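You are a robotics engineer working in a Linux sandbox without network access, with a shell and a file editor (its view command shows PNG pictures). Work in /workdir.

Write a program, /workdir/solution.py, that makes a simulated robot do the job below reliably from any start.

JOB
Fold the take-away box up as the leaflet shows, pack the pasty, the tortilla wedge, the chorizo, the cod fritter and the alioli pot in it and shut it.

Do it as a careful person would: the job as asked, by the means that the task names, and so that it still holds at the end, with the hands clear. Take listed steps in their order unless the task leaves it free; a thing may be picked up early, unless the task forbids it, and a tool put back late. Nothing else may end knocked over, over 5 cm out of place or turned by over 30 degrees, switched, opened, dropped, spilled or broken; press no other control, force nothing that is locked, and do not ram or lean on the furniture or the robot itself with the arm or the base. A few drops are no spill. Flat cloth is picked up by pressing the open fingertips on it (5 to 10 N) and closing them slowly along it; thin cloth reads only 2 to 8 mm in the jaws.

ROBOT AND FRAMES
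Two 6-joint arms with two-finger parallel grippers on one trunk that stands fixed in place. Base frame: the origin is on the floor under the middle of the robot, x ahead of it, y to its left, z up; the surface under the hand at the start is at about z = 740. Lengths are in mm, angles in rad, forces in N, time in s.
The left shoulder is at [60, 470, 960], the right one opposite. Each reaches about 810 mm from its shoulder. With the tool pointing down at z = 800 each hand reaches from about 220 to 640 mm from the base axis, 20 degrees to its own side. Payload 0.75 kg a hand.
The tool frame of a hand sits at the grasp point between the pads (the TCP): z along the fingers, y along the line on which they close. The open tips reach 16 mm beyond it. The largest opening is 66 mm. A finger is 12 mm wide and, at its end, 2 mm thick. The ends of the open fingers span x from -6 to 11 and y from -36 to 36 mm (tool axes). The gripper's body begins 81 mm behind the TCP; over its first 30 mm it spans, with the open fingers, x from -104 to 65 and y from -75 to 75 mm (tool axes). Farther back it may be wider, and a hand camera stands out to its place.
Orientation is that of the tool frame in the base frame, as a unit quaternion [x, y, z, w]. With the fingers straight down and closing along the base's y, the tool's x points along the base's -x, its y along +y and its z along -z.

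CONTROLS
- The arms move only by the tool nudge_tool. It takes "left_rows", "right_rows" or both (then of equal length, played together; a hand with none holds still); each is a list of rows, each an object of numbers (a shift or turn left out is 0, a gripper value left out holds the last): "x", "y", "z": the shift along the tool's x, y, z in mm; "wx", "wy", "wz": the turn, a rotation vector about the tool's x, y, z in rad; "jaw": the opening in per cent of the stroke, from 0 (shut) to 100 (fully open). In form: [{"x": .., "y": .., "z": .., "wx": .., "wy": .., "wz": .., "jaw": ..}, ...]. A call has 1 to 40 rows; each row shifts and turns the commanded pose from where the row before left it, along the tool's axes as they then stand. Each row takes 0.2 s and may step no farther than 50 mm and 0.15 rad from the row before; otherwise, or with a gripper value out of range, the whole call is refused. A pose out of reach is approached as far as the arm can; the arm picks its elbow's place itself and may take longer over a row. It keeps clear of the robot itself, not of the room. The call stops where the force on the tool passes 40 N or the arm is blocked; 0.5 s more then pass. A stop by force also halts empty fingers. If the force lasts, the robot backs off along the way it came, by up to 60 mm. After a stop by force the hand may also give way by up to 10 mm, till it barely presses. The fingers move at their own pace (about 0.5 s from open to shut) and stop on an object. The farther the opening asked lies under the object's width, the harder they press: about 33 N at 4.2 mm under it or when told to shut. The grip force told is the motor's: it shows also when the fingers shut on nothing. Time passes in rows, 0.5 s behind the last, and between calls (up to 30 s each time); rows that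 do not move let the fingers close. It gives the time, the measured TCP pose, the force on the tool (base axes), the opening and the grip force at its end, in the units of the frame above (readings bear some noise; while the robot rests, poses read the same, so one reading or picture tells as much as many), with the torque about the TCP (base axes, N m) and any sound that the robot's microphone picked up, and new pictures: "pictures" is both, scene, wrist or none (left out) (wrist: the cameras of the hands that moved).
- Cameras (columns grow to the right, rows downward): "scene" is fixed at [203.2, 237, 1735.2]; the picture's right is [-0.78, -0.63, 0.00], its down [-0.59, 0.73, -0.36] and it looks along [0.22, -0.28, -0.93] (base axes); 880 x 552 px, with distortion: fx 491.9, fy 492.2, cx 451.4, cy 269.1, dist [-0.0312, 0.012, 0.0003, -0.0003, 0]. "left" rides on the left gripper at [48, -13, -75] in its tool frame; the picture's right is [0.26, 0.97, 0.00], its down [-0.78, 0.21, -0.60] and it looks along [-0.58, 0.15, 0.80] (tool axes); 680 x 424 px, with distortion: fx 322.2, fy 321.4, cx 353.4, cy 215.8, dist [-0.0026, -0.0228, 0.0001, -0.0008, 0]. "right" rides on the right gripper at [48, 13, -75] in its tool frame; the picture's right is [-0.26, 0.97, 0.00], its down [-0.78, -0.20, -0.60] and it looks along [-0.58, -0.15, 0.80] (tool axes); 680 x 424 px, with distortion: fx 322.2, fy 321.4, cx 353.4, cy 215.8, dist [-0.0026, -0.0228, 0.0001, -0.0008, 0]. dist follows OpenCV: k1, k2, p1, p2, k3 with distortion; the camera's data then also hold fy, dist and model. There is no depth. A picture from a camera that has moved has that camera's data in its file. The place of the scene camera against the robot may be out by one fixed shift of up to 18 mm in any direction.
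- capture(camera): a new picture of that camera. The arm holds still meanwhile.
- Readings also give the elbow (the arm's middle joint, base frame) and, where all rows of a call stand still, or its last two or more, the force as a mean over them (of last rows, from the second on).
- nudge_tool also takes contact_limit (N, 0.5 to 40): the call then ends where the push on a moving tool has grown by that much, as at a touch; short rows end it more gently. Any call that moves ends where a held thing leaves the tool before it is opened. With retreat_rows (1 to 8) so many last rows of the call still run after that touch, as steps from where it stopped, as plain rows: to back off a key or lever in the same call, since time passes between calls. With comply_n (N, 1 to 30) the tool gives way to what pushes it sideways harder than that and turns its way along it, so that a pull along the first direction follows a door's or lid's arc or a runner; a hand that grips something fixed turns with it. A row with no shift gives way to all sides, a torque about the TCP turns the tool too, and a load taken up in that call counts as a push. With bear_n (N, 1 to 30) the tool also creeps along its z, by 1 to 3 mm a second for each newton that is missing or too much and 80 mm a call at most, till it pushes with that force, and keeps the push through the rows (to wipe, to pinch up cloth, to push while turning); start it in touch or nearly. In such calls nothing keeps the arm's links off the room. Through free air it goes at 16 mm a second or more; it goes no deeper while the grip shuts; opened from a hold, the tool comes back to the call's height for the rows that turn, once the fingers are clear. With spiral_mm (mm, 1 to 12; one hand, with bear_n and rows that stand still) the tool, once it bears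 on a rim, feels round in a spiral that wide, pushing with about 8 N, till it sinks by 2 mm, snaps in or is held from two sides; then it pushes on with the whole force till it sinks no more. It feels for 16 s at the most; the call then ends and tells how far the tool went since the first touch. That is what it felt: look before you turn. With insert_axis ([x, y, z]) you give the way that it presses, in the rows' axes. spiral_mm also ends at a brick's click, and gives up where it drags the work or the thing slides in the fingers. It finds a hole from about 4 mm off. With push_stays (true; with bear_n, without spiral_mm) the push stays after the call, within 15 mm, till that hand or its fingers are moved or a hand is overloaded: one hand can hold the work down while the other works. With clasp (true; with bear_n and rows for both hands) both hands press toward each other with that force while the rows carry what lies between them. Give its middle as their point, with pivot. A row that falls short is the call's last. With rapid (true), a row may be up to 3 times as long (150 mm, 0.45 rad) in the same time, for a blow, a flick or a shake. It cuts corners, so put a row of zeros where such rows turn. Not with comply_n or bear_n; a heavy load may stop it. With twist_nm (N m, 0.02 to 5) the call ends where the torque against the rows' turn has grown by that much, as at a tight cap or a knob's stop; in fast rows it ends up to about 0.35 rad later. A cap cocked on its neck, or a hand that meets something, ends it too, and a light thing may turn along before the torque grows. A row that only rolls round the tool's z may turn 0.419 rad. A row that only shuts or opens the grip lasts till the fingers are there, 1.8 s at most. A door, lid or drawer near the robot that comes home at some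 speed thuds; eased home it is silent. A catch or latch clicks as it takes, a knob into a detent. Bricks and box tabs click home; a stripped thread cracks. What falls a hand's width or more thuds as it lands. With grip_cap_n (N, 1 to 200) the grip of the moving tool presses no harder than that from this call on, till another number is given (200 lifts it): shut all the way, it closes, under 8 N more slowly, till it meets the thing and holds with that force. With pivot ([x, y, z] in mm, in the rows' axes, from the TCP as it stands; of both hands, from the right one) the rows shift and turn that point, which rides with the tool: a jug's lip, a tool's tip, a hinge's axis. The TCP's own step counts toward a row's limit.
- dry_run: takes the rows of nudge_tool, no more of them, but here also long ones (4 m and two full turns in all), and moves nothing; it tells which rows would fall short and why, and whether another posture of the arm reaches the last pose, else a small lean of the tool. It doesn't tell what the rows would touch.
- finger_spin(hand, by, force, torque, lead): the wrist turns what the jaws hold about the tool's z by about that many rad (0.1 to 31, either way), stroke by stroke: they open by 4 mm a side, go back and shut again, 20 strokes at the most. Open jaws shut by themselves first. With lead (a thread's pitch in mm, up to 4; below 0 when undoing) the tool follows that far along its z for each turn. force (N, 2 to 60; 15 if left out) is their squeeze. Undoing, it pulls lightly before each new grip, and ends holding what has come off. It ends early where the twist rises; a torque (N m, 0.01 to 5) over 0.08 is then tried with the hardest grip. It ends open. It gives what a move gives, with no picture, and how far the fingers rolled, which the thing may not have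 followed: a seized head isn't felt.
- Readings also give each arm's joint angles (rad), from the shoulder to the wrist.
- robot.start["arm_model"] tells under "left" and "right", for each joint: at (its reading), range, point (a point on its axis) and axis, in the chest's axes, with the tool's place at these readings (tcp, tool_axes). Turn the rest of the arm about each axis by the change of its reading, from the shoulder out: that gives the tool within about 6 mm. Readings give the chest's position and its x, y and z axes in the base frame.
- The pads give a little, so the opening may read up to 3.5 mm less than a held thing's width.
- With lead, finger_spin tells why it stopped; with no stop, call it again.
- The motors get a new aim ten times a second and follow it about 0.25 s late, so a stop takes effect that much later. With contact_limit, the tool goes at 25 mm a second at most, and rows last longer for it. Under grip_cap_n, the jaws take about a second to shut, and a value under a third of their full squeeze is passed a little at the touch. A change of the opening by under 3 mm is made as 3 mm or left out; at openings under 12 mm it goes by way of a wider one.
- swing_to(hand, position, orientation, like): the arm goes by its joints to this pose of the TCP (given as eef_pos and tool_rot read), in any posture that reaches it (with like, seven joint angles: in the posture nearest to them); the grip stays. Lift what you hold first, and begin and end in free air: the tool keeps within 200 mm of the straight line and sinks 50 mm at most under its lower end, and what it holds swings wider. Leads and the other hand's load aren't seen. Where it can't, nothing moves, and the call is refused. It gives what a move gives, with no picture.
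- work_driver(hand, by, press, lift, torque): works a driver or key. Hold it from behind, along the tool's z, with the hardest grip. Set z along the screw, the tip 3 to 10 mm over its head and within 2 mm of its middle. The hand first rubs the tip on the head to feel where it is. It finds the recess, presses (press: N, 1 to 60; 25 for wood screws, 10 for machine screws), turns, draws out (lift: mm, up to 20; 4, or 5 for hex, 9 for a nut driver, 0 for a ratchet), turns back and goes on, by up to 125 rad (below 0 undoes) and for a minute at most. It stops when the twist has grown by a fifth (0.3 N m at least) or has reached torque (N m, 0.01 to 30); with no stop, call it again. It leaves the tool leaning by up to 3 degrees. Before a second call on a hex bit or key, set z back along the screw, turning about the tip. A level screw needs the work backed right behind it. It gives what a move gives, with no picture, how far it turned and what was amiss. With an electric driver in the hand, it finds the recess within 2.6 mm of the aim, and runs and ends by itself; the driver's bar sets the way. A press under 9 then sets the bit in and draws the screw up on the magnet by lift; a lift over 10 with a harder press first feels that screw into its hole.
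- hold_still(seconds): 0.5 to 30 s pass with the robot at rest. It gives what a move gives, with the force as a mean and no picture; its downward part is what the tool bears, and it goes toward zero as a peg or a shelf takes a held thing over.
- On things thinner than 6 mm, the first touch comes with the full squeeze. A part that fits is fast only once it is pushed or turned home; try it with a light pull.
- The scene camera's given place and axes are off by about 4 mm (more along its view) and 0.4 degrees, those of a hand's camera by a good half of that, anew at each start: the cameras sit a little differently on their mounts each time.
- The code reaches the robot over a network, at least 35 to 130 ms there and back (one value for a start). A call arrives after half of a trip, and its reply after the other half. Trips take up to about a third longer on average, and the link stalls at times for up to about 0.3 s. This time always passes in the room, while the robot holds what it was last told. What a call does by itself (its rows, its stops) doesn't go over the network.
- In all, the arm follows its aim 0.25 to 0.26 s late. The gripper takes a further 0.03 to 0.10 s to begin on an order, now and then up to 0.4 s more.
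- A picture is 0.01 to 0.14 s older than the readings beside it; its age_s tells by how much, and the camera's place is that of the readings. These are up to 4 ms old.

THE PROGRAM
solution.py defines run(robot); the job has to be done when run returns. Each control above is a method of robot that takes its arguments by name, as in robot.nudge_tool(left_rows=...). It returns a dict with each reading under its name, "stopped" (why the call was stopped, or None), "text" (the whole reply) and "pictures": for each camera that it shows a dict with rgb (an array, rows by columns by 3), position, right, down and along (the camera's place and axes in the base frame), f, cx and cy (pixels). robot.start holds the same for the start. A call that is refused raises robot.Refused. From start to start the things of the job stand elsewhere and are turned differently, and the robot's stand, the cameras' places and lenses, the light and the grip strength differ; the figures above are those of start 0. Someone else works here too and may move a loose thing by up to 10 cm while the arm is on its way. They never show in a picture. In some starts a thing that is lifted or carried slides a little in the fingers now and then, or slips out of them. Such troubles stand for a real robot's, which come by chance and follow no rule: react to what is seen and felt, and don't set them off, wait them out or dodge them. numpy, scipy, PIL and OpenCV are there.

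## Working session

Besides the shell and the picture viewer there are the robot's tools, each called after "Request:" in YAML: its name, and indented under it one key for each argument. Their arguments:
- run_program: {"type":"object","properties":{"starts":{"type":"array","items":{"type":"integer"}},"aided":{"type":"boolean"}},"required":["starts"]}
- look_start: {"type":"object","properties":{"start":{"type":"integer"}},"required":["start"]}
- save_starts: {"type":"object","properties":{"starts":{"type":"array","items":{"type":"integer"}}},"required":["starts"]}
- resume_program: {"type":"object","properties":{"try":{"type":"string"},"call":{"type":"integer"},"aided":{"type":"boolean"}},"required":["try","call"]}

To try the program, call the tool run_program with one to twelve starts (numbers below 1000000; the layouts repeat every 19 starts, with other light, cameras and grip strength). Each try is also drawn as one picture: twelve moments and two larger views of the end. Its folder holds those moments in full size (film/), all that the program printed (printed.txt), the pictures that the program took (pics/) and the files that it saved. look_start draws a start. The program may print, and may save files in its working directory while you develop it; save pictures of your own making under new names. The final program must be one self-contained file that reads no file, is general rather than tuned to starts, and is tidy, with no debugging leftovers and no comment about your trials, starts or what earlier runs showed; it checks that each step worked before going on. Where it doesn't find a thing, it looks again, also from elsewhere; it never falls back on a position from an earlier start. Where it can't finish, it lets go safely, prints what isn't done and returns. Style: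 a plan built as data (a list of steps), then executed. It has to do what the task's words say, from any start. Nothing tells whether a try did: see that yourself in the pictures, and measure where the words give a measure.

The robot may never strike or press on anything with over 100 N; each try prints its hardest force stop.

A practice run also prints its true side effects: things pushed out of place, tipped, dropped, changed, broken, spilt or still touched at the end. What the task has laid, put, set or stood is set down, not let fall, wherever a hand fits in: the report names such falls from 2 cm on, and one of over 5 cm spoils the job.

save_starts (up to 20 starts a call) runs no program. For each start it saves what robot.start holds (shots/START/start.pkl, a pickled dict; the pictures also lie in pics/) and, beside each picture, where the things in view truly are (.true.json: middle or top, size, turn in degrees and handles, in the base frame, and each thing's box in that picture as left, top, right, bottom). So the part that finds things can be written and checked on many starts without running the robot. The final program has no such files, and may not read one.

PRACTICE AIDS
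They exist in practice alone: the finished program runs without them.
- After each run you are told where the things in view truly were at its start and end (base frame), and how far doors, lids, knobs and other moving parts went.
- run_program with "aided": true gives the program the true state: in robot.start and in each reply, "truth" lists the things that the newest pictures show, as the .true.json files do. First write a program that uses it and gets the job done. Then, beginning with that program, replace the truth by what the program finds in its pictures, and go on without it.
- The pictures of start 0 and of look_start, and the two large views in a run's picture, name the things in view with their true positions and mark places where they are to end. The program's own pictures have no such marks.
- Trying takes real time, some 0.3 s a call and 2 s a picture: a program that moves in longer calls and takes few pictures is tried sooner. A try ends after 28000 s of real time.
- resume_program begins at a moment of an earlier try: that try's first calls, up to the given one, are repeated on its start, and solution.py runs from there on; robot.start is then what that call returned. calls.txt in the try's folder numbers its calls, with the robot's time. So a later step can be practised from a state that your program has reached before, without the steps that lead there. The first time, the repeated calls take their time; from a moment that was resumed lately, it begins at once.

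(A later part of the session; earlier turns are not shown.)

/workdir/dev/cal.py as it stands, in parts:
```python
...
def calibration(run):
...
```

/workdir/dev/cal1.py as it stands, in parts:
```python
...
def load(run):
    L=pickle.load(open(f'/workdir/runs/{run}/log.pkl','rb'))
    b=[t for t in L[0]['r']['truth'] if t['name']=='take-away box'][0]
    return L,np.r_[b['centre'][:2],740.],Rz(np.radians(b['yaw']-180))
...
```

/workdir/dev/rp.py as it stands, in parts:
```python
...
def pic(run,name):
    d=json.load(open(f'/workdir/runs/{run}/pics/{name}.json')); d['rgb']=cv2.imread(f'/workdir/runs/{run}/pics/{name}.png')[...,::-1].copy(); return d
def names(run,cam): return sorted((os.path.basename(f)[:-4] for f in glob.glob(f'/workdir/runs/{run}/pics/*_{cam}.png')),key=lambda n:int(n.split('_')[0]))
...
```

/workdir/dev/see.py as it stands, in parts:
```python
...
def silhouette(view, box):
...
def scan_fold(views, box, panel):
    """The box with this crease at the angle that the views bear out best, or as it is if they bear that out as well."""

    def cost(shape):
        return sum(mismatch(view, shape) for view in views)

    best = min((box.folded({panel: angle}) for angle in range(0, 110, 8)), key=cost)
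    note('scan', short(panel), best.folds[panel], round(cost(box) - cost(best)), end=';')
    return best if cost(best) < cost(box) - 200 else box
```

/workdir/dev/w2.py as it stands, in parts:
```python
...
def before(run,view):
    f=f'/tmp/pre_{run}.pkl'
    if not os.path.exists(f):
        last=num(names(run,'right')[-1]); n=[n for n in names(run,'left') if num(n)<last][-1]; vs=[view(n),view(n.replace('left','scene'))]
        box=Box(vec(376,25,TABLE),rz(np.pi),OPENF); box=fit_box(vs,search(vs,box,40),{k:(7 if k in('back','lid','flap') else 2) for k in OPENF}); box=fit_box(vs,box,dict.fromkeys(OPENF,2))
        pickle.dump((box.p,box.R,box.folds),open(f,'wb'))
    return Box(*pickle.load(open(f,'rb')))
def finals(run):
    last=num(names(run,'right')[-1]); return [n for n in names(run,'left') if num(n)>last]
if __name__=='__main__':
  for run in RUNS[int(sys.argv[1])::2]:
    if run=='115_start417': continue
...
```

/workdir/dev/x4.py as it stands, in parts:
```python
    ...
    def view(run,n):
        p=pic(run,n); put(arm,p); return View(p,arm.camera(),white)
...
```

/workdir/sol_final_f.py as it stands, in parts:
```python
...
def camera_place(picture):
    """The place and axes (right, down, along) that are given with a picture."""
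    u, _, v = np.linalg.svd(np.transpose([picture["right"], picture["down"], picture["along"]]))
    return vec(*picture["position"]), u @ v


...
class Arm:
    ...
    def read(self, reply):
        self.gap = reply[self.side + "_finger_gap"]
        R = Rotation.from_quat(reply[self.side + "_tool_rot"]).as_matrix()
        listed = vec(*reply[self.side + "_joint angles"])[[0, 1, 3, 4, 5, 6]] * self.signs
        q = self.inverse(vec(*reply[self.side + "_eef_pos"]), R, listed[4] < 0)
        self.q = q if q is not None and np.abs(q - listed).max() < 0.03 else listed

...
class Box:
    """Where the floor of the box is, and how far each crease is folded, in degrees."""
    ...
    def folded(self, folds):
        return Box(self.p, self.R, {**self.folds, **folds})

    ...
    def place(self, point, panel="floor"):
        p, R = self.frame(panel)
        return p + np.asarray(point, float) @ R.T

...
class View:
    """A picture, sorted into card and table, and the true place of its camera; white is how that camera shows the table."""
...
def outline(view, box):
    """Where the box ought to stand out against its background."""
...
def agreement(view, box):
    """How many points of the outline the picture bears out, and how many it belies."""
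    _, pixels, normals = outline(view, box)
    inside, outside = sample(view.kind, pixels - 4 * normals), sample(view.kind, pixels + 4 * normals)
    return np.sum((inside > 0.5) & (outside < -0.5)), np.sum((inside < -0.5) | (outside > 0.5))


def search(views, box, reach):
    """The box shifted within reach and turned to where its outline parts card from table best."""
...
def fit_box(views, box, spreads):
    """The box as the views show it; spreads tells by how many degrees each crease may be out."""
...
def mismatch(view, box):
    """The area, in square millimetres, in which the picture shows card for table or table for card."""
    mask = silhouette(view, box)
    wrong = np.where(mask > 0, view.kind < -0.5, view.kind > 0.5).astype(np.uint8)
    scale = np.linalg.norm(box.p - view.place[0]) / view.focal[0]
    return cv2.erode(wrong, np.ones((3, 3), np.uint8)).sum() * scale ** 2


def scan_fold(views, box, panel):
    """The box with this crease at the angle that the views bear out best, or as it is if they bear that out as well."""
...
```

```bash
cd /workdir && sed -n '/^def search/,/^def scan_fold/p' solution.py | head -60; sed -n '/^def mismatch/,/^def /p' solution.py | head -30; sed -n '/^class View/,/^def /p' solution.py | head -50; cat dev/rp.py
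```

```text
def search(views, box, reach):
    """The box shifted within reach and turned to where its outline parts card from table best."""
    span, turns = np.arange(-reach, reach + 1, 10.0), np.arange(-36, 37, 4)
    shifts = np.stack(np.meshgrid(span, span, [0.0]), -1).reshape(-1, 1, 3)
    scores = np.zeros((len(turns), len(shifts)))
    for view in views:
        which, pixels, normals = (values[::4] for values in outline(view, box))
        points = rim_places(box, which)
        depth = (points - view.place[0]) @ view.place[1][:, 2:]
        across = normals @ view.place[1][:, :2].T * (depth > 0)
        for k, angle in enumerate(turns):
            for side in (-1, 1):
                probes = box.p + (points + 9 * side * across - box.p) @ rz(rad(angle)).T
                scores[k] -= side * sample(view.kind, view.project(probes + shifts)).sum(1)
    k, i = np.unravel_index(scores.argmax(), scores.shape)
    return Box(box.p + shifts[i, 0], rz(rad(turns[k])) @ box.R, box.folds)


def fit_box(views, box, spreads):
    """The box as the views show it; spreads tells by how many degrees each crease may be out."""

    def state(x):
        folds = {name: box.folds.get(name, 0) + change for name, change in zip(spreads, x[3:])}
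        return Box(box.p + vec(x[0], x[1], 0), rz(rad(x[2])) @ box.R, folds), views

    return state(align(state, vec(12, 12, 4, *spreads.values()), (30, 18, 10, 5, 3))[0])[0]


def fit_camera(view, box, shift, swing):
    """The view with its camera put where the flat blank shows it to be, and the edges that show it."""
    p, R = view.place

    def state(x):
        return box, [view.moved((p + x[:3], turn(x[3:]) @ R))]

    reaches = [reach for reach in (50, 35, 20, 10, 5, 3) if reach <= swing * 1000 + 14]
    x, (edges,) = align(state, np.repeat((shift, swing), 3), reaches)
    return state(x)[1][0], edges


def finger_rims():
    """Points on the edges of the open fingers that a hand's camera sees, with the edges' ways and the fingers' middles."""
    points, ways, middles = [], [], []
    for side in (-1, 1):
        y = fingertip(1, OPEN)[1]
        for start, way, count in (((-0.6, y, 16), (-0.354, 0.096, -1), 16), ((-0.6, y, 16), (0.53, 0, 0), 8),
                                  ((8.9, y + 2.9, 16), (0.21, 0.4, -1), 16)):
            points += [(vec(*start) + 2 * k * vec(*way)) * (1, side, 1) for k in range(1, count + 1)]
            ways += [vec(*way) * (1, side, 1)] * count
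            middles += [vec(3.5, side * y, 0)] * count
    return np.array(points), np.array(ways), np.array(middles)


def finger_misfit(arm, views):
    """A function that tells, for errors of the arm, how far the fingers would show from where they do."""
    points, ways, middles = finger_rims()
    light = np.mean([view.colour.mean(2) for view in views], 0)

    def misfit(errors):
        return ((views[0].moved(arm.lens(errors)).project(points) - found) * normals).sum(1)[good]
def mismatch(view, box):
    """The area, in square millimetres, in which the picture shows card for table or table for card."""
    mask = silhouette(view, box)
    wrong = np.where(mask > 0, view.kind < -0.5, view.kind > 0.5).astype(np.uint8)
    scale = np.linalg.norm(box.p - view.place[0]) / view.focal[0]
    return cv2.erode(wrong, np.ones((3, 3), np.uint8)).sum() * scale ** 2


def scan_fold(views, box, panel):
class View:
    """A picture, sorted into card and table, and the true place of its camera; white is how that camera shows the table."""

    def __init__(self, picture, place, white):
        self.place = place
        self.focal, self.centre = vec(picture["f"], picture.get("fy", picture["f"])), vec(picture["cx"], picture["cy"])
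        self.distortion = picture.get("dist", np.zeros(5))
        rgb = cv2.GaussianBlur(np.asarray(picture["rgb"], np.float32), (0, 0), 0.7)
        self.colour = rgb / np.float32(white * max(table_colour(picture)[2] / white[2], 0.7))
        smooth = cv2.GaussianBlur(self.colour, (0, 0), 1.0)
        self.light = smooth.mean(2)
        self.tint = (smooth[..., 0] - smooth[..., 2]) / (smooth.sum(2) + 0.03)
        card = (self.tint > 0.07) & (self.tint < 0.3) & (self.light > 0.16)
        self.kind = card * np.float32(1) - ((self.tint < 0.055) & (self.light > 0.45))  # card 1, table -1, else 0

    def moved(self, place):
        view = copy.copy(self)
        view.place = place
        return view

    def project(self, points):
        """The pixels of these points; those that lie far out of view are drawn in toward it."""
        local = (points - self.place[0]) @ self.place[1]
        xy = local[..., :2] / np.maximum(local[..., 2:], 10)
        r2 = np.minimum((xy ** 2).sum(-1, keepdims=True), 2.0)
        k1, k2, p1, p2, k3 = self.distortion
        skew = 2 * (xy @ vec(p2, p1))[..., None] * xy + r2 * vec(p2, p1)
        return (xy * (1 + r2 * (k1 + r2 * (k2 + r2 * k3))) + skew) * self.focal + self.centre


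def sample(image, pixels):
"""Helpers to replay perception on the pictures of an unaided try."""
import json,glob,os,pickle,numpy as np,cv2
exec(open('/workdir/solution.py').read().split("\nimport pickle, os, time")[0])
np.set_printoptions(precision=1,suppress=True,linewidth=200)
def say(*a,**k): pass
note=report=tell=say
def pic(run,name):
    d=json.load(open(f'/workdir/runs/{run}/pics/{name}.json')); d['rgb']=cv2.imread(f'/workdir/runs/{run}/pics/{name}.png')[...,::-1].copy(); return d
def names(run,cam): return sorted((os.path.basename(f)[:-4] for f in glob.glob(f'/workdir/runs/{run}/pics/*_{cam}.png')),key=lambda n:int(n.split('_')[0]))
def arm_of(start,side): return Arm(side,pickle.load(open(f'/workdir/shots/{start}/start.pkl','rb')))
def put(arm,p):
    lens,view=camera_place(p); R=view@arm.mount[1].T; arm.q=arm.inverse(lens-R@arm.mount[0],R)
```

```bash
cd /workdir/dev && cat > w9.py <<'E'
import sys
exec(open('w2.py').read().split("if __name__=='__main__':\n  for")[0])
run='131_start526'; view=calibration(run); pre=before(run,view); n=finals(run)[0]; views=[view(n),view(n.replace('left','scene'))]
b0=pre.folded({'back':89,'lid':92,'flap':87}); changed=('back','lid','flap')
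spreads={**dict.fromkeys(b0.folds,2),**dict.fromkeys(changed,10)}; box=fit_box(views,b0,spreads)
print(n,box.p,[round(box.folds[k]) for k in changed])
for panel in changed:
    if panel=='flap':
        for a in range(0,110,8): print(a,[round(mismatch(v,box.folded({'flap':a}))) for v in views])
        print('as is',[round(mismatch(v,box)) for v in views]); keep=box
    box=fit_box(views,scan_fold(views,box,panel),spreads); print(panel,[round(box.folds[k]) for k in changed],np.sum([agreement(v,box) for v in views],0))
out=[]
for v,name in zip(views,(n,n.replace('left','scene'))):
    im=cv2.imread(f'/workdir/runs/{run}/pics/{name}.png'); k=cv2.cvtColor(((v.kind+1)*127).astype(np.uint8),cv2.COLOR_GRAY2BGR)
    for b,c in ((keep,(0,255,0)),(box,(0,0,255))):
        for p in outline(v,b)[1]: cv2.circle(im,tuple(int(x) for x in p),1,c,-1); cv2.circle(k,tuple(int(x) for x in p),1,c,-1)
    out.append(np.hstack([cv2.resize(im,(680,424)),cv2.resize(k,(680,424))]))
cv2.imwrite('/workdir/m_526.png',np.vstack(out))
E
timeout 550 python3 w9.py
```

```text
447_left [380.8  31.3 740. ] [90, 92, 87]
back [90, 92, 87] [201  22]
lid [90, 88, 87] [243  21]
0 [4681, 11030]
8 [4676, 11030]
16 [4674, 11030]
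24 [4672, 11030]
32 [4672, 11030]
40 [4672, 11030]
48 [4834, 11030]
56 [4910, 11030]
64 [4910, 11030]
72 [4910, 11030]
80 [4910, 11030]
88 [4910, 11030]
96 [4910, 11030]
104 [4910, 11030]
as is [4910, 11030]
flap [90, 89, 24] [249   1]
```

View /workdir/m_526.png

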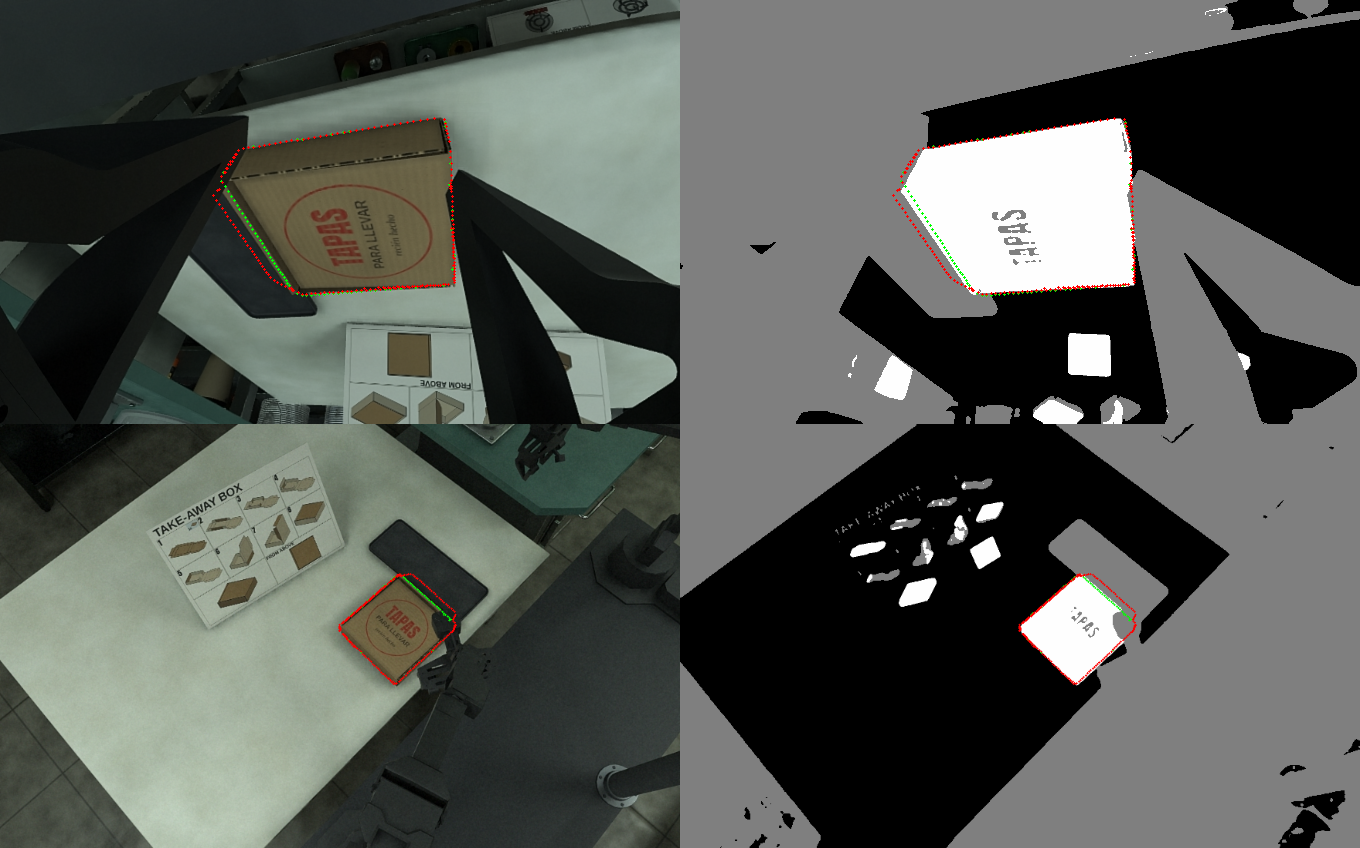

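```bash
cd /workdir && grep -n "mismatch\|silhouette" dev/{arm,ctl,box,see,bench,fold,lid,pack,close,plan}.py; sed -n '/^def silhouette/,/^def outline/p' dev/see.py | head -24; ls /tmp/cal_* 2>/dev/null | wc -l; ls shots | tr '\n' ' '; ls -la *.pkl runs/116*/*.pkl 2>/dev/null | head -8; grep -l "ajar" dev/w*.py
```

```text
dev/see.py:77:def silhouette(view, box):
dev/see.py:88:    mask = silhouette(view, box)
dev/see.py:252:def mismatch(view, box):
dev/see.py:254:    mask = silhouette(view, box)
dev/see.py:264:        return sum(mismatch(view, shape) for view in views)
def silhouette(view, box):
    mask = np.zeros(view.kind.shape, np.float32)
    for name, (*_, corners) in PANELS.items():
        for z in (0, CARD):
            pixels = view.project(box.place(np.c_[corners, np.full(len(corners), z)], name))
            cv2.fillPoly(mask, [np.round(np.clip(pixels, -3000, 3000) * 8).astype(np.int32)], 1, shift=3)
    return mask


def outline(view, box):
38
0 1 10 101 104 106 107 108 109 11 12 13 14 15 16 17 18 2 200 201 202 203 204 205 206 207 208 209 210 211 212 213 214 215 216 217 218 219 220 221 222 223 224 225 226 227 228 229 230 231 232 233 234 235 236 237 238 239 3 300 301 302 303 304 305 306 307 308 309 310 311 4 400 401 402 403 404 405 406 407 408 409 410 411 412 413 414 415 416 417 418 419 420 421 422 423 5 506 526 6 7 8 9 dev/w10.py
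```

Request:
save_starts:
  starts: [512,513,514,515,516,517,518,519,520,521,522,523,524,525,527,528,529,530,507]

```text
shots/512: start.pkl, pics/000_scene.true.json, pics/000_right.true.json, pics/000_left.true.json
shots/513: start.pkl, pics/000_scene.true.json, pics/000_right.true.json, pics/000_left.true.json
shots/514: start.pkl, pics/000_scene.true.json, pics/000_right.true.json, pics/000_left.true.json
shots/515: start.pkl, pics/000_scene.true.json, pics/000_right.true.json, pics/000_left.true.json
shots/516: start.pkl, pics/000_scene.true.json, pics/000_right.true.json, pics/000_left.true.json
shots/517: start.pkl, pics/000_scene.true.json, pics/000_right.true.json, pics/000_left.true.json
shots/518: start.pkl, pics/000_scene.true.json, pics/000_right.true.json, pics/000_left.true.json
shots/519: start.pkl, pics/000_scene.true.json, pics/000_right.true.json, pics/000_left.true.json
shots/520: start.pkl, pics/000_scene.true.json, pics/000_right.true.json, pics/000_left.true.json
shots/521: start.pkl, pics/000_scene.true.json, pics/000_right.true.json, pics/000_left.true.json
shots/522: start.pkl, pics/000_scene.true.json, pics/000_right.true.json, pics/000_left.true.json
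shots/523: start.pkl, pics/000_scene.true.json, pics/000_right.true.json, pics/000_left.true.json
shots/524: start.pkl, pics/000_scene.true.json, pics/000_right.true.json, pics/000_left.true.json
shots/525: start.pkl, pics/000_scene.true.json, pics/000_right.true.json, pics/000_left.true.json
shots/527: start.pkl, pics/000_scene.true.json, pics/000_right.true.json, pics/000_left.true.json
shots/528: start.pkl, pics/000_scene.true.json, pics/000_right.true.json, pics/000_left.true.json
shots/529: start.pkl, pics/000_scene.true.json, pics/000_right.true.json, pics/000_left.true.json
shots/530: start.pkl, pics/000_scene.true.json, pics/000_right.true.json, pics/000_left.true.json
shots/507: start.pkl, pics/000_scene.true.json, pics/000_right.true.json, pics/000_left.true.json
```

```bash
cd /workdir && cat dev/w10.py | head -40; find . -name "ajar.pkl" | head -12 | tr '\n' ' '; python3 - <<'E'
p='dev/see.py'; s=open(p).read()
a=s[s.index('def mismatch(view, box):'):s.index('    best = min((box.folded({panel: angle})')]
b='''def mismatch(view, box, before):
    """The area, in square millimetres, in which the picture shows card for table or table for card.

    Dark ground may hide card, so it counts only a little, and only where the box wasn't before."""
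    mask = silhouette(view, box)
    wrong = np.where(mask > 0, view.kind < -0.5, view.kind > 0.5).astype(np.uint8)
    unseen = (mask > silhouette(view, before)) & (view.kind == 0)
    scale = np.linalg.norm(box.p - view.place[0]) / view.focal[0]
    return (cv2.erode(wrong, np.ones((3, 3), np.uint8)).sum() + 0.25 * unseen.sum()) * scale ** 2


def scan_fold(views, box, panel):
    """The box with this crease at the angle that the views bear out best, or as it is if they bear that out as well."""

    def cost(shape):
        return sum(mismatch(view, shape, box) for view in views)

'''
print(a)
open(p,'w').write(s.replace(a,b))
E
cd dev && cat > w11.py <<'E'
import sys
exec(open('w2.py').read().split("if __name__=='__main__':\n  for")[0])
def old_cost(view, box):
    mask = silhouette(view, box); wrong = np.where(mask > 0, view.kind < -0.5, view.kind > 0.5).astype(np.uint8)
    return cv2.erode(wrong, np.ones((3, 3), np.uint8)).sum() * (np.linalg.norm(box.p - view.place[0]) / view.focal[0]) ** 2
R=['131_start526']+[f'130_start{s}' for s in range(512,524)]+[f'131_start{s}' for s in (524,525,527,528,529,530)]+['119_start507']
for run in R[int(sys.argv[1])::2]:
    view=calibration(run); pre=before(run,view)
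    for n in finals(run)[:2 if '526' in run else 1]:
        views=[view(n),view(n.replace('left','scene'))]
        b0=pre.folded({'back':89,'lid':92,'flap':87}); changed=('back','lid','flap')
        spreads={**dict.fromkeys(b0.folds,2),**dict.fromkeys(changed,10)}; box=fit_box(views,b0,spreads); g=[]
        for panel in changed:
            sh=[box]+[box.folded({panel:a}) for a in range(0,110,8)]
            o=[sum(old_cost(v,s) for v in views) for s in sh]; w=[sum(mismatch(v,s,box) for v in views) for s in sh]
            g.append('%s gain %d->%d'%(panel,o[0]-min(o),w[0]-min(w)))
            box=fit_box(views,scan_fold(views,box,panel),spreads)
        print(run[4:],n[:3],*g,'| %.0f/%.0f/%.0f'%tuple(box.folds[k] for k in changed),'gape %.0f'%(box.place((0,-342,0),'lid')[2]-box.place((0,150,0),'front')[2]),flush=True)
E
(OMP_NUM_THREADS=1 timeout 560 python3 w11.py 0 > /tmp/a0.txt 2>&1 &  OMP_NUM_THREADS=1 timeout 560 python3 w11.py 1 > /tmp/a1.txt 2>&1; wait); cat /tmp/a0.txt /tmp/a1.txt
```

```text
import sys
exec(open('w9.py').read().rsplit("if __name__=='__main__':",1)[0])
def look(views,b0,changed):
    for lost in (False, True):
        spreads = {**dict.fromkeys(b0.folds, 7 if lost else 2), **dict.fromkeys(changed, 10)}
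        box = fit_box(views, search(views, b0, 140) if lost else b0, spreads)
        for panel in changed: box = fit_box(views, scan_fold(views, box, panel), spreads)
        a,b = np.sum([agreement(view, box) for view in views], 0)
        if a > 80 and b < 0.12 * a: break
    return box,f'{"L" if lost else " "}{a:3d}/{b:<2d}'
for run in sorted(os.path.basename(r) for r in glob.glob('/workdir/runs/118_start*'))[int(sys.argv[1])::2]:
  for tag in ('ajar','shut'):
    if run.endswith('422') and tag=='ajar': continue
    S,b0,ang=load(run,tag); A=[]
    for v,src in S.items():
        if v[1]<150 and (v[1]>100 or tag=='shut'): continue
        box,s=look([View(*s) for s in src],b0.folded({'back':89,'lid':92,'flap':87}),('back','lid','flap')); A.append(txt(box)+' f%.0f '%box.folds['flap']+s+' %s'%np.round(box.p[:2]))
    print(run[9:],tag+' %.0f/%.0f'%(ang['back'],ang['lid']),*A,sep=' | ',flush=True)
./runs/118_start415/ajar.pkl ./runs/118_start425/ajar.pkl ./runs/118_start429/ajar.pkl ./runs/118_start424/ajar.pkl ./runs/118_start428/ajar.pkl ./runs/118_start421/ajar.pkl ./runs/118_start426/ajar.pkl ./runs/118_start422/ajar.pkl ./runs/118_start427/ajar.pkl ./runs/118_start417/ajar.pkl def mismatch(view, box):
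    """The area, in square millimetres, in which the picture shows card for table or table for card."""
    mask = silhouette(view, box)
    wrong = np.where(mask > 0, view.kind < -0.5, view.kind > 0.5).astype(np.uint8)
    scale = np.linalg.norm(box.p - view.place[0]) / view.focal[0]
    return cv2.erode(wrong, np.ones((3, 3), np.uint8)).sum() * scale ** 2


def scan_fold(views, box, panel):
    """The box with this crease at the angle that the views bear out best, or as it is if they bear that out as well."""

    def cost(shape):
        return sum(mismatch(view, shape) for view in views)


start526 447 back gain 0->0 lid gain 0->0 flap gain 238->0 | 90/89/87 gape 7
start526 461 back gain 0->0 lid gain 0->0 flap gain 271->0 | 90/88/87 gape 7
start513 485 back gain 5->5 lid gain 0->0 flap gain 0->0 | 93/86/87 gape 5
start515 452 back gain 0->0 lid gain 0->0 flap gain 0->0 | 87/93/87 gape 0
start517 472 back gain 0->0 lid gain 0->0 flap gain 0->0 | 87/92/87 gape 6
start519 471 back gain 0->0 lid gain 32->16 flap gain 0->0 | 86/93/87 gape 3
start521 456 back gain 0->0 lid gain 0->0 flap gain 0->0 | 88/91/87 gape 4
start523 451 back gain 5->5 lid gain 5->5 flap gain 0->0 | 83/94/87 gape 9
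start525 456 back gain 0->0 lid gain 0->0 flap gain 0->0 | 88/90/87 gape 6
start528 448 back gain 0->0 lid gain 1->0 flap gain 0->0 | 87/93/87 gape -0
start530 511 back gain 0->0 lid gain 0->0 flap gain 0->0 | 89/92/87 gape -3
start512 478 back gain 0->0 lid gain 0->0 flap gain 0->0 | 93/92/87 gape -15
start514 467 back gain 7->0 lid gain 0->0 flap gain 0->0 | 92/92/87 gape -12
start516 496 back gain 0->0 lid gain 0->0 flap gain 0->0 | 91/92/87 gape -10
start518 458 back gain 0->0 lid gain 0->0 flap gain 0->0 | 90/92/87 gape -5
start520 468 back gain 9->9 lid gain 0->0 flap gain 0->0 | 93/92/87 gape -15
start522 451 back gain 0->0 lid gain 0->0 flap gain 0->0 | 90/91/87 gape 1
start524 463 back gain 0->0 lid gain 0->0 flap gain 0->0 | 88/91/87 gape 4
start527 482 back gain 518->518 lid gain 0->0 flap gain 0->0 | 90/89/87 gape 5
start529 458 back gain 0->0 lid gain 0->0 flap gain 0->0 | 88/91/87 gape 6
start507 479 back gain 0->0 lid gain 0->0 flap gain 4->0 | 87/92/87 gape 6
```

```bash
cd /workdir; f=$(grep -l "ajar" dev/e*.py | head -1); echo $f; grep -n -B12 -A12 "pickle.dump" $f | cut -c1-220 | head -60; cat dev/w8.py 2>/dev/null | cut -c1-240 | head -20
```

```text
import sys,pickle,glob
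exec(''.join(open(f'/workdir/dev/{n}.py').read() for n in 'arm ctl box see bench fold lid pack close plan dbg'.split()))
class Fake:
    start=pickle.load(open('/workdir/shots/0/start.pkl','rb')); Refused=KeyError
V=[(d,b,s) for d in (300,360) for b in (90,135,160,180) for s in (35,45,55)]
tot={v:[] for v in V}
for run in sorted(glob.glob('/workdir/runs/108_start3*'))+sorted(glob.glob('/workdir/runs/086_start*')):
    M=pickle.load(open(run+'/marks.pkl','rb'))
    if 'shut the box' not in M: continue
    G['spy']=Spy(Fake()); b=Bench(Fake()); restore(b,M['shut the box']); b.box=b.box.folded({'back':89,'lid':92,'flap':87})
    b.right.q=b.right.posture(Pose(vec(380,-420,960),hand(90),gap=OPEN))
    mid=(2*b.box.p+b.box.place((0,-246,0),'lid'))/3
    for v in V: tot[v].append(len(b.viewpoints(b.left,mid,*v)))
for v in V: print(v,*tot[v])
```

```bash
cd /workdir && ls runs/118_start415/*.pkl; grep -n -B14 -A14 "tag" runs/118_start415/solution.py | tail -48 | cut -c1-230
```

```text
runs/118_start415/ajar.pkl
runs/118_start415/log.pkl
runs/118_start415/looks.pkl
runs/118_start415/marks.pkl
runs/118_start415/shut.pkl
1892-    except SystemExit: pass
1893-    except Exception: print(traceback.format_exc()[-700:])
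1894-    finally:
1895-        print('real %.0f s'%(time.time()-t0))
1896-        open('log.txt','w').write(''.join(LOG)); pickle.dump(spy.log,open('log.pkl','wb')); pickle.dump(marks,open('marks.pkl','wb')); pickle.dump(G.get('looks'),open('looks.pkl','wb'))
1897-RESUME=('',''); UNTIL=''
1898:def stage(bench):
1899-    """With the left hand astride the rear, the right one bends the flap in behind the front wall and presses the lid home."""
1900-    put_back(bench)
1901-    left, right, box = bench.left, bench.right, bench.box
1902-
1903-    def astride_flap(lid, flap, off=0, wide=0, down=0, back=0):
1904-        shape = box.folded({"back": 90, "lid": lid, "flap": flap})
1905-        top, face = shape.place((0, -302.5, 0), "lid"), shape.place((0, -369.5, -wide), "flap")
1906-        gap = min(np.linalg.norm(face - top) + 0.8, OPEN)
1907-        R = axes(np.cross(face - top, box.R[:, 0]), top - face)
1908-        return Pose(top - off * R[:, 2], R, fingertip(1, gap), gap, -down * EZ - back * box.R[:, 1])
1909-
1910-    def on_lid(lid, lean, gap, down, back):
1911-        top = box.folded({"back": 90, "lid": lid}).place((0, -302.5, 0), "lid")
1912-        return Pose(top, box.R @ hand(-90, lean, -90), fingertip(1, gap), gap, -down * EZ - back * box.R[:, 1])
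--
1922-    swing_lid(bench)
1923-    bend = np.clip(box.folds["flap"], 45, 76)
1924-    tuck = [(62, bend, 42, 10, 0, 0), (65, bend, 0, 10, 0, 0), (69, 76, 0, 4, 1, 0), (71, 110, 0, 0, 2, 5),
1925-            (78, 110, 0, 0, 2, 5), (81.5, 106, 0, 0, 2, 5)]
1926-    # The hand rolls round its upper fingertip and opens little by little, so that the lid can't spring up meanwhile.
1927-    press = [(81.5, 30, 44, 2, 5), (82, 17, 44, 3, 2), (85, 4, OPEN, 4, 0), (90, 4, OPEN, 4, 0), (90, 4, OPEN, 15, 0)]
1928-    bench.travel(right, astride_flap(*tuck[0]), box.folded({"back": 90, "lid": 62}))
1929-    follow(astride_flap, tuck[:5], (2, 5, 10, 5, 2, 2), [(AJAR, 0)] * 3 + [(60, 5), (65, 5)]); bench.line(right,[astride_flap(76,88,0,6)]*2,loose=True)
1930-    for arm in (left, right):
1931-        here = Pose(*arm.pose(arm.aim), np.zeros(3))
1932-        bench.line(arm, [here.drawn_back(length) for length in (0, 10, 90)], step=15); say('off', arm)
1933-    bench.box = box.folded({"back": 89, "lid": 70, "flap": 87})
1934-    park(bench, right)
1935-
1936:def tour(bench,tag):
1937-    mid=(2*bench.box.p+bench.box.place((0,-246,0),'lid'))/3; keep=[]
1938-    for v in ((400,100,68),(360,135,45),(360,135,35),(360,180,45),(360,160,45)):
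1939-        bench.watch(bench.left,mid,*v); views=bench.views(bench.left,'both')
1940-        keep.append((v,G['spy'].n,[w.place for w in views],dict(G['spy'].ang),G['spy'].things.get('take-away box inside top')))
1941:    b=bench.box; pickle.dump((keep,bench.white,(b.p,b.R,b.folds)),open(tag+'.pkl','wb'))
1942:    print(tag,*['%.0f'%G['spy'].ang[k] for k in ('back','lid','flap')])
1943-def both(bench):
1944:    if 'staged' not in G:
1945:        G['staged']=1; stage(bench); tour(bench,'ajar'); bench.look('back','lid','flap')
1946-    shut(bench); tour(bench,'shut')
1947-PLAN[-1]=PLAN[-1]._replace(do=both)
```

```bash
cd /workdir/dev && cat > w12.py <<'E'
import sys
exec(open('cal.py').read().split("if __name__")[0])
def look(views,b0,changed):
    for lost in (False, True):
        spreads = {**dict.fromkeys(b0.folds, 7 if lost else 2), **dict.fromkeys(changed, 10)}
        box = fit_box(views, search(views, b0, 140) if lost else b0, spreads)
        for panel in changed: box = fit_box(views, scan_fold(views, box, panel), spreads)
        a,b = np.sum([agreement(view, box) for view in views], 0)
        if a > 80 and b < 0.12 * a: break
    return box,f'{"L" if lost else ""}{a}/{b}'
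for run in sorted(os.path.basename(r) for r in glob.glob('/workdir/runs/118_start*'))[int(sys.argv[1])::2]:
  out=[]
  for tag in ('ajar','shut'):
    if not os.path.exists(f'/workdir/runs/{run}/{tag}.pkl'): continue
    keep,white,b0=pickle.load(open(f'/workdir/runs/{run}/{tag}.pkl','rb')); v,n,places,ang,_=keep[-1]
    n=min(names(run,'left'),key=lambda m:abs(int(m.split('_')[0])-n)) if tag=='ajar' and 0 else None
    L=names(run,'left'); last=int(names(run,'right')[-1].split('_')[0]); L=[m for m in L if int(m.split('_')[0])>last]
    name=L[4] if tag=='ajar' else None
    if tag=='shut':
        k=5+next(i for i in range(1,len(L)-5) if int(L[5+i].split('_')[0])-int(L[4+i].split('_')[0])>15); name=L[k+4] if k+4<len(L) else None
    if name is None: continue
    views=[View(pic(run,name.replace('left',c)),p,white[c]) for c,p in zip(('left','scene'),places)]
    if np.linalg.norm(np.array(pic(run,name)['position'])-places[0][0])>40: out.append(tag+' ?'); continue
    box,s=look(views,Box(*b0).folded({'back':89,'lid':92,'flap':87}),('back','lid','flap'))
    out.append('%s true %.0f/%.0f seen %.0f/%.0f/%.0f gape %.0f %s'%(tag,ang['back'],ang['lid'],*(box.folds[k] for k in('back','lid','flap')),box.place((0,-342,0),'lid')[2]-box.place((0,150,0),'front')[2],s))
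  print(run[9:],*out,sep=' | ',flush=True)
E
(OMP_NUM_THREADS=1 timeout 500 python3 w12.py 0 > /tmp/a0.txt 2>&1 &  OMP_NUM_THREADS=1 timeout 500 python3 w12.py 1 > /tmp/a1.txt 2>&1; wait); cat /tmp/a0.txt /tmp/a1.txt | cut -c1-200
```

```text
415 | ajar true 51/45 seen 48/48/77 gape 179 L356/4 | shut true 87/92 seen 92/92/87 gape -13 358/5
421 | ajar true 50/44 seen 53/42/74 gape 182 235/4 | shut true 87/92 seen 87/93/87 gape 0 293/33
424 | ajar true 52/45 seen 51/45/73 gape 180 240/5 | shut true 87/92 seen 88/91/87 gape 4 279/28
426 | ajar true 51/45 seen 51/45/74 gape 180 314/7 | shut true 87/93 seen 89/90/87 gape 4 351/2
428 | ajar true 51/46 seen 48/49/70 gape 178 L336/4 | shut true 87/93 seen 88/91/87 gape 7 335/2
417 | ajar true 50/43 seen 45/49/117 gape 178 332/12 | shut true 87/93 seen 85/94/87 gape 5 280/0
422 | ajar true 51/45 seen 39/57/119 gape 174 339/16 | shut true 88/94 seen 84/94/87 gape 7 L337/60
425 | ajar true 52/45 seen 48/49/74 gape 178 L333/5 | shut true 87/93 seen 85/93/87 gape 6 327/1
427 | ajar true 51/46 seen 27/70/91 gape 165 L234/57 | shut true 88/94 seen 85/95/87 gape 2 252/14
429 | ajar true 51/44 seen 49/45/76 gape 180 309/8 | shut true 87/93 seen 90/90/87 gape 4 348/2
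```

```bash
cd /workdir && python3 final.py | cut -c1-60 && cp solution.py sol_final_g.py && diff sol_final_f.py sol_final_g.py
```

```text
undefined set() unused {'run'}
attributes never read set() | lines 1999 longest 137 semicol
768,769c768,771
< def mismatch(view, box):
<     """The area, in square millimetres, in which the picture shows card for table or table for card."""
---
> def mismatch(view, box, before):
>     """The area, in square millimetres, in which the picture shows card for table or table for card.
> 
>     Dark ground may hide card, so it counts only a little, and only where the box wasn't before."""
771a774
>     unseen = (mask > silhouette(view, before)) & (view.kind == 0)
773c776
<     return cv2.erode(wrong, np.ones((3, 3), np.uint8)).sum() * scale ** 2
---
>     return (cv2.erode(wrong, np.ones((3, 3), np.uint8)).sum() + 0.25 * unseen.sum()) * scale ** 2
780c783
<         return sum(mismatch(view, shape) for view in views)
---
>         return sum(mismatch(view, shape, box) for view in views)
```

Request:
run_program:
  starts: [534,535,536,537,538,539,540,541,542,543,544,545]
  aided: false

```text
start 534: the program ran to its end; ended at 1133 s after 418 calls; force stops 0; side effects: none; picture: runs/134_start534/film.png
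truly, at the start (base frame, mm): take-away box middle [540.0, 314.0, 741.0], turned 167.0 degrees; pasty middle [378.0, -205.0, 754.0], turned -86.0 degrees; take-away box inside top [539.0, 313.0, 743.0], turned 167.0 degrees; tortilla wedge middle [440.0, -205.0, 757.0], turned -90.0 degrees; chorizo middle [502.0, -205.0, 756.0], turned -96.0 degrees; cod fritter middle [560.0, -205.0, 758.0], turned -82.0 degrees; alioli pot middle [622.0, -205.0, 759.0], turned -90.0 degrees; take-away box right lid wing middle [375.0, 96.0, 741.0], turned to 0.0 degrees (shut 90.0, open 0.0); black order tray middle [500.0, -205.0, 746.0], turned -90.0 degrees; take-away box right back ear middle [394.0, 220.0, 741.0], turned to 0.0 degrees (shut 90.0, open 0.0); take-away box lid flap middle [457.0, -39.0, 741.0], turned to 0.0 degrees (shut 90.0, open 0.0); take-away box lid middle [484.0, 74.0, 741.0], turned to 0.0 degrees (shut 90.0, open 0.0); take-away box back wall middle [511.0, 192.0, 741.0], turned to -0.0 degrees (shut 90.0, open 0.0); take-away box right side middle [422.0, 342.0, 741.0], turned to 0.0 degrees (shut 90.0, open 0.0); take-away box left lid wing middle [591.0, 46.0, 741.0], turned to 0.0 degrees (shut 90.0, open 0.0); take-away box left back ear middle [628.0, 165.0, 741.0], turned to 0.0 degrees (shut 90.0, open 0.0)
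truly, at the end (base frame, mm): take-away box inside top [374.0, 20.0, 743.0], turned -2.0 degrees; take-away box left side middle [277.0, 21.0, 766.0], turned to 89.4 degrees (shut 90.0, open 0.0); take-away box left lid wing middle [283.0, 24.0, 768.0], turned to 94.0 degrees (shut 90.0, open 0.0); take-away box lid middle [374.0, 24.0, 787.0], turned to 92.8 degrees (shut 90.0, open 0.0); take-away box back wall middle [376.0, 121.0, 766.0], turned to 89.0 degrees (shut 90.0, open 0.0); take-away box wall top middle [371.0, -80.0, 790.0], turned to 89.3 degrees (shut 90.0, open 0.0); take-away box lid flap middle [371.0, -72.0, 764.0], turned to 87.2 degrees (shut 90.0, open 0.0); take-away box inner wall middle [371.0, -76.0, 766.0], turned to 89.9 degrees (shut 90.0, open 0.0); take-away box front wall middle [371.0, -83.0, 766.0], turned to 89.4 degrees (shut 90.0, open 0.0); take-away box right lid wing middle [464.0, 19.0, 768.0], turned to 95.3 degrees (shut 90.0, open 0.0); take-away box right side middle [470.0, 16.0, 766.0], turned to 89.4 degrees (shut 90.0, open 0.0); black order tray middle [501.0, -205.0, 746.0], turned -90.0 degrees; burger press plunger middle [660.0, -620.0, 1042.0], slid to -0.0 (shut 0.0, open 85.0)
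truly, parts that move: take-away box right lid wing turns from 90 (shut) to 0 (open) degrees: 0 at the start, 0 to 161.5 on the way, 95.3 at the end; take-away box right back ear turns from 90 (shut) to 0 (open) degrees: 0 at the start, -8.3 to 154.4 on the way, 89.5 at the end; take-away box lid flap turns from 90 (shut) to 0 (open) degrees: 0 at the start, -9.4 to 136.7 on the way, 87.2 at the end; take-away box lid turns from 90 (shut) to 0 (open) degrees: 0 at the start, 0 to 92.8 on the way, 92.8 at the end; take-away box back wall turns from 90 (shut) to 0 (open) degrees: -0 at the start, -0.4 to 90.5 on the way, 89 at the end; take-away box right side turns from 90 (shut) to 0 (open) degrees: 0 at the start, 0 to 139.9 on the way, 89.4 at the end; take-away box left lid wing turns from 90 (shut) to 0 (open) degrees: 0 at the start, -0.3 to 159.1 on the way, 94 at the end; take-away box left back ear turns from 90 (shut) to 0 (open) degrees: 0 at the start, -0.9 to 145.6 on the way, 89.5 at the end
The box is folded, packed and shut.

start 535: the program ran to its end; ended at 1150 s after 419 calls; force stops 0; side effects: none; picture: runs/134_start535/film.png
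truly, at the start (base frame, mm): take-away box middle [505.0, 277.0, 741.0], turned 177.0 degrees; pasty middle [378.0, -255.0, 754.0], turned -86.0 degrees; take-away box inside top [505.0, 275.0, 743.0], turned 177.0 degrees; tortilla wedge middle [440.0, -255.0, 757.0], turned -90.0 degrees; chorizo middle [502.0, -255.0, 756.0], turned -96.0 degrees; cod fritter middle [560.0, -255.0, 758.0], turned -82.0 degrees; alioli pot middle [622.0, -255.0, 759.0], turned -90.0 degrees; take-away box right lid wing middle [383.0, 33.0, 741.0], turned to 0.0 degrees (shut 90.0, open 0.0); black order tray middle [500.0, -255.0, 746.0], turned -90.0 degrees; take-away box right back ear middle [379.0, 157.0, 741.0], turned to 0.0 degrees (shut 90.0, open 0.0); take-away box lid flap middle [489.0, -85.0, 741.0], turned to 0.0 degrees (shut 90.0, open 0.0); take-away box lid middle [494.0, 31.0, 741.0], turned to 0.0 degrees (shut 90.0, open 0.0); take-away box back wall middle [499.0, 151.0, 741.0], turned to -0.0 degrees (shut 90.0, open 0.0); take-away box right side middle [384.0, 282.0, 741.0], turned to 0.0 degrees (shut 90.0, open 0.0)
truly, at the end (base frame, mm): take-away box middle [378.0, 18.0, 741.0], turned -1.0 degrees; take-away box inside top [378.0, 20.0, 743.0], turned -1.0 degrees; take-away box left lid wing middle [288.0, 25.0, 767.0], turned to 94.1 degrees (shut 90.0, open 0.0); take-away box left side middle [282.0, 21.0, 766.0], turned to 89.6 degrees (shut 90.0, open 0.0); take-away box lid middle [379.0, 25.0, 786.0], turned to 94.3 degrees (shut 90.0, open 0.0); take-away box back wall middle [381.0, 121.0, 766.0], turned to 87.6 degrees (shut 90.0, open 0.0); take-away box wall top middle [376.0, -80.0, 790.0], turned to 80.6 degrees (shut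 90.0, open 0.0); take-away box lid flap middle [376.0, -72.0, 763.0], turned to 85.5 degrees (shut 90.0, open 0.0); take-away box inner wall middle [376.0, -76.0, 767.0], turned to 98.4 degrees (shut 90.0, open 0.0); take-away box front wall middle [376.0, -83.0, 766.0], turned to 89.5 degrees (shut 90.0, open 0.0); black order tray middle [508.0, -253.0, 746.0], turned -90.0 degrees; take-away box right lid wing middle [470.0, 20.0, 767.0], turned to 90.8 degrees (shut 90.0, open 0.0); take-away box right side middle [475.0, 16.0, 766.0], turned to 89.5 degrees (shut 90.0, open 0.0); burger press plunger middle [660.0, -670.0, 1042.0], slid to -0.0 (shut 0.0, open 85.0)
truly, parts that move: take-away box right lid wing turns from 90 (shut) to 0 (open) degrees: 0 at the start, 0 to 158.9 on the way, 90.8 at the end; take-away box right back ear turns from 90 (shut) to 0 (open) degrees: 0 at the start, -7 to 154.4 on the way, 89.6 at the end; take-away box lid flap turns from 90 (shut) to 0 (open) degrees: 0 at the start, -11.7 to 135.4 on the way, 85.5 at the end; take-away box lid turns from 90 (shut) to 0 (open) degrees: 0 at the start, 0 to 94.3 on the way, 94.3 at the end; take-away box back wall turns from 90 (shut) to 0 (open) degrees: -0 at the start, -0.5 to 90.5 on the way, 87.6 at the end; take-away box right side turns from 90 (shut) to 0 (open) degrees: 0 at the start, 0 to 139.2 on the way, 89.5 at the end; take-away box front wall turns from 90 (shut) to 0 (open) degrees: -0 at the start, -0 to 91.2 on the way, 89.5 at the end; take-away box wall top turns from 90 (shut) to 0 (open) degrees: -0 at the start, -0 to 120.8 on the way, 80.6 at the end
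The box is folded, packed and shut.

start 536: the program ran to its end; ended at 1155 s after 411 calls; force stops 0; side effects: none; picture: runs/134_start536/film.png
truly, at the start (base frame, mm): take-away box middle [473.0, 336.0, 741.0], turned 178.0 degrees; pasty middle [328.0, -205.0, 754.0], turned -86.0 degrees; take-away box inside top [473.0, 334.0, 743.0], turned 178.0 degrees; tortilla wedge middle [390.0, -205.0, 757.0], turned -90.0 degrees; chorizo middle [452.0, -205.0, 756.0], turned -96.0 degrees; cod fritter middle [510.0, -205.0, 758.0], turned -82.0 degrees; alioli pot middle [572.0, -205.0, 759.0], turned -90.0 degrees; black order tray middle [450.0, -205.0, 746.0], turned -90.0 degrees; take-away box right lid wing middle [351.0, 91.0, 741.0], turned to 0.0 degrees (shut 90.0, open 0.0); take-away box lid flap middle [457.0, -26.0, 741.0], turned to 0.0 degrees (shut 90.0, open 0.0); take-away box right back ear middle [347.0, 216.0, 741.0], turned to 0.0 degrees (shut 90.0, open 0.0); take-away box lid middle [462.0, 90.0, 741.0], turned to 0.0 degrees (shut 90.0, open 0.0); take-away box back wall middle [467.0, 210.0, 741.0], turned to -0.0 degrees (shut 90.0, open 0.0); take-away box right side middle [352.0, 341.0, 741.0], turned to 0.0 degrees (shut 90.0, open 0.0); take-away box left lid wing middle [573.0, 82.0, 741.0], turned to 0.0 degrees (shut 90.0, open 0.0); take-away box left back ear middle [588.0, 205.0, 741.0], turned to 0.0 degrees (shut 90.0, open 0.0)
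truly, at the end (base frame, mm): take-away box middle [375.0, 24.0, 741.0], turned -2.0 degrees; take-away box inside top [375.0, 26.0, 743.0], turned -2.0 degrees; take-away box left lid wing middle [284.0, 30.0, 768.0], turned to 91.3 degrees (shut 90.0, open 0.0); take-away box left side middle [279.0, 27.0, 766.0], turned to 89.5 degrees (shut 90.0, open 0.0); take-away box lid middle [375.0, 30.0, 787.0], turned to 93.4 degrees (shut 90.0, open 0.0); take-away box back wall middle [378.0, 126.0, 766.0], turned to 88.1 degrees (shut 90.0, open 0.0); take-away box wall top middle [373.0, -75.0, 790.0], turned to 80.7 degrees (shut 90.0, open 0.0); take-away box lid flap middle [373.0, -66.0, 765.0], turned to 86.5 degrees (shut 90.0, open 0.0); take-away box inner wall middle [373.0, -71.0, 767.0], turned to 98.4 degrees (shut 90.0, open 0.0); take-away box front wall middle [372.0, -78.0, 766.0], turned to 89.5 degrees (shut 90.0, open 0.0); black order tray middle [450.0, -205.0, 746.0], turned -90.0 degrees; take-away box right lid wing middle [467.0, 25.0, 768.0], turned to 89.9 degrees (shut 90.0, open 0.0); take-away box right side middle [472.0, 21.0, 766.0], turned to 89.5 degrees (shut 90.0, open 0.0); mince ball middle [585.0, -789.0, 893.0], turned -90.0 degrees
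truly, parts that move: take-away box right lid wing turns from 90 (shut) to 0 (open) degrees: 0 at the start, 0 to 156.8 on the way, 89.9 at the end; take-away box lid flap turns from 90 (shut) to 0 (open) degrees: 0 at the start, -8.4 to 136.3 on the way, 86.5 at the end; take-away box right back ear turns from 90 (shut) to 0 (open) degrees: 0 at the start, -7.7 to 151.3 on the way, 89.5 at the end; take-away box lid turns from 90 (shut) to 0 (open) degrees: 0 at the start, 0 to 93.4 on the way, 93.4 at the end; take-away box back wall turns from 90 (shut) to 0 (open) degrees: -0 at the start, -0.5 to 90.5 on the way, 88.1 at the end; take-away box right side turns from 90 (shut) to 0 (open) degrees: 0 at the start, 0 to 139.6 on the way, 89.5 at the end; take-away box left lid wing turns from 90 (shut) to 0 (open) degrees: 0 at the start, -0.1 to 160 on the way, 91.3 at the end; take-away box left back ear turns from 90 (shut) to 0 (open) degrees: 0 at the start, -0.9 to 147.6 on the way, 89.5 at the end
The box is folded, packed and shut.

start 537: the program ran to its end; ended at 1162 s after 417 calls; force stops 0; side effects: none; picture: runs/134_start537/film.png
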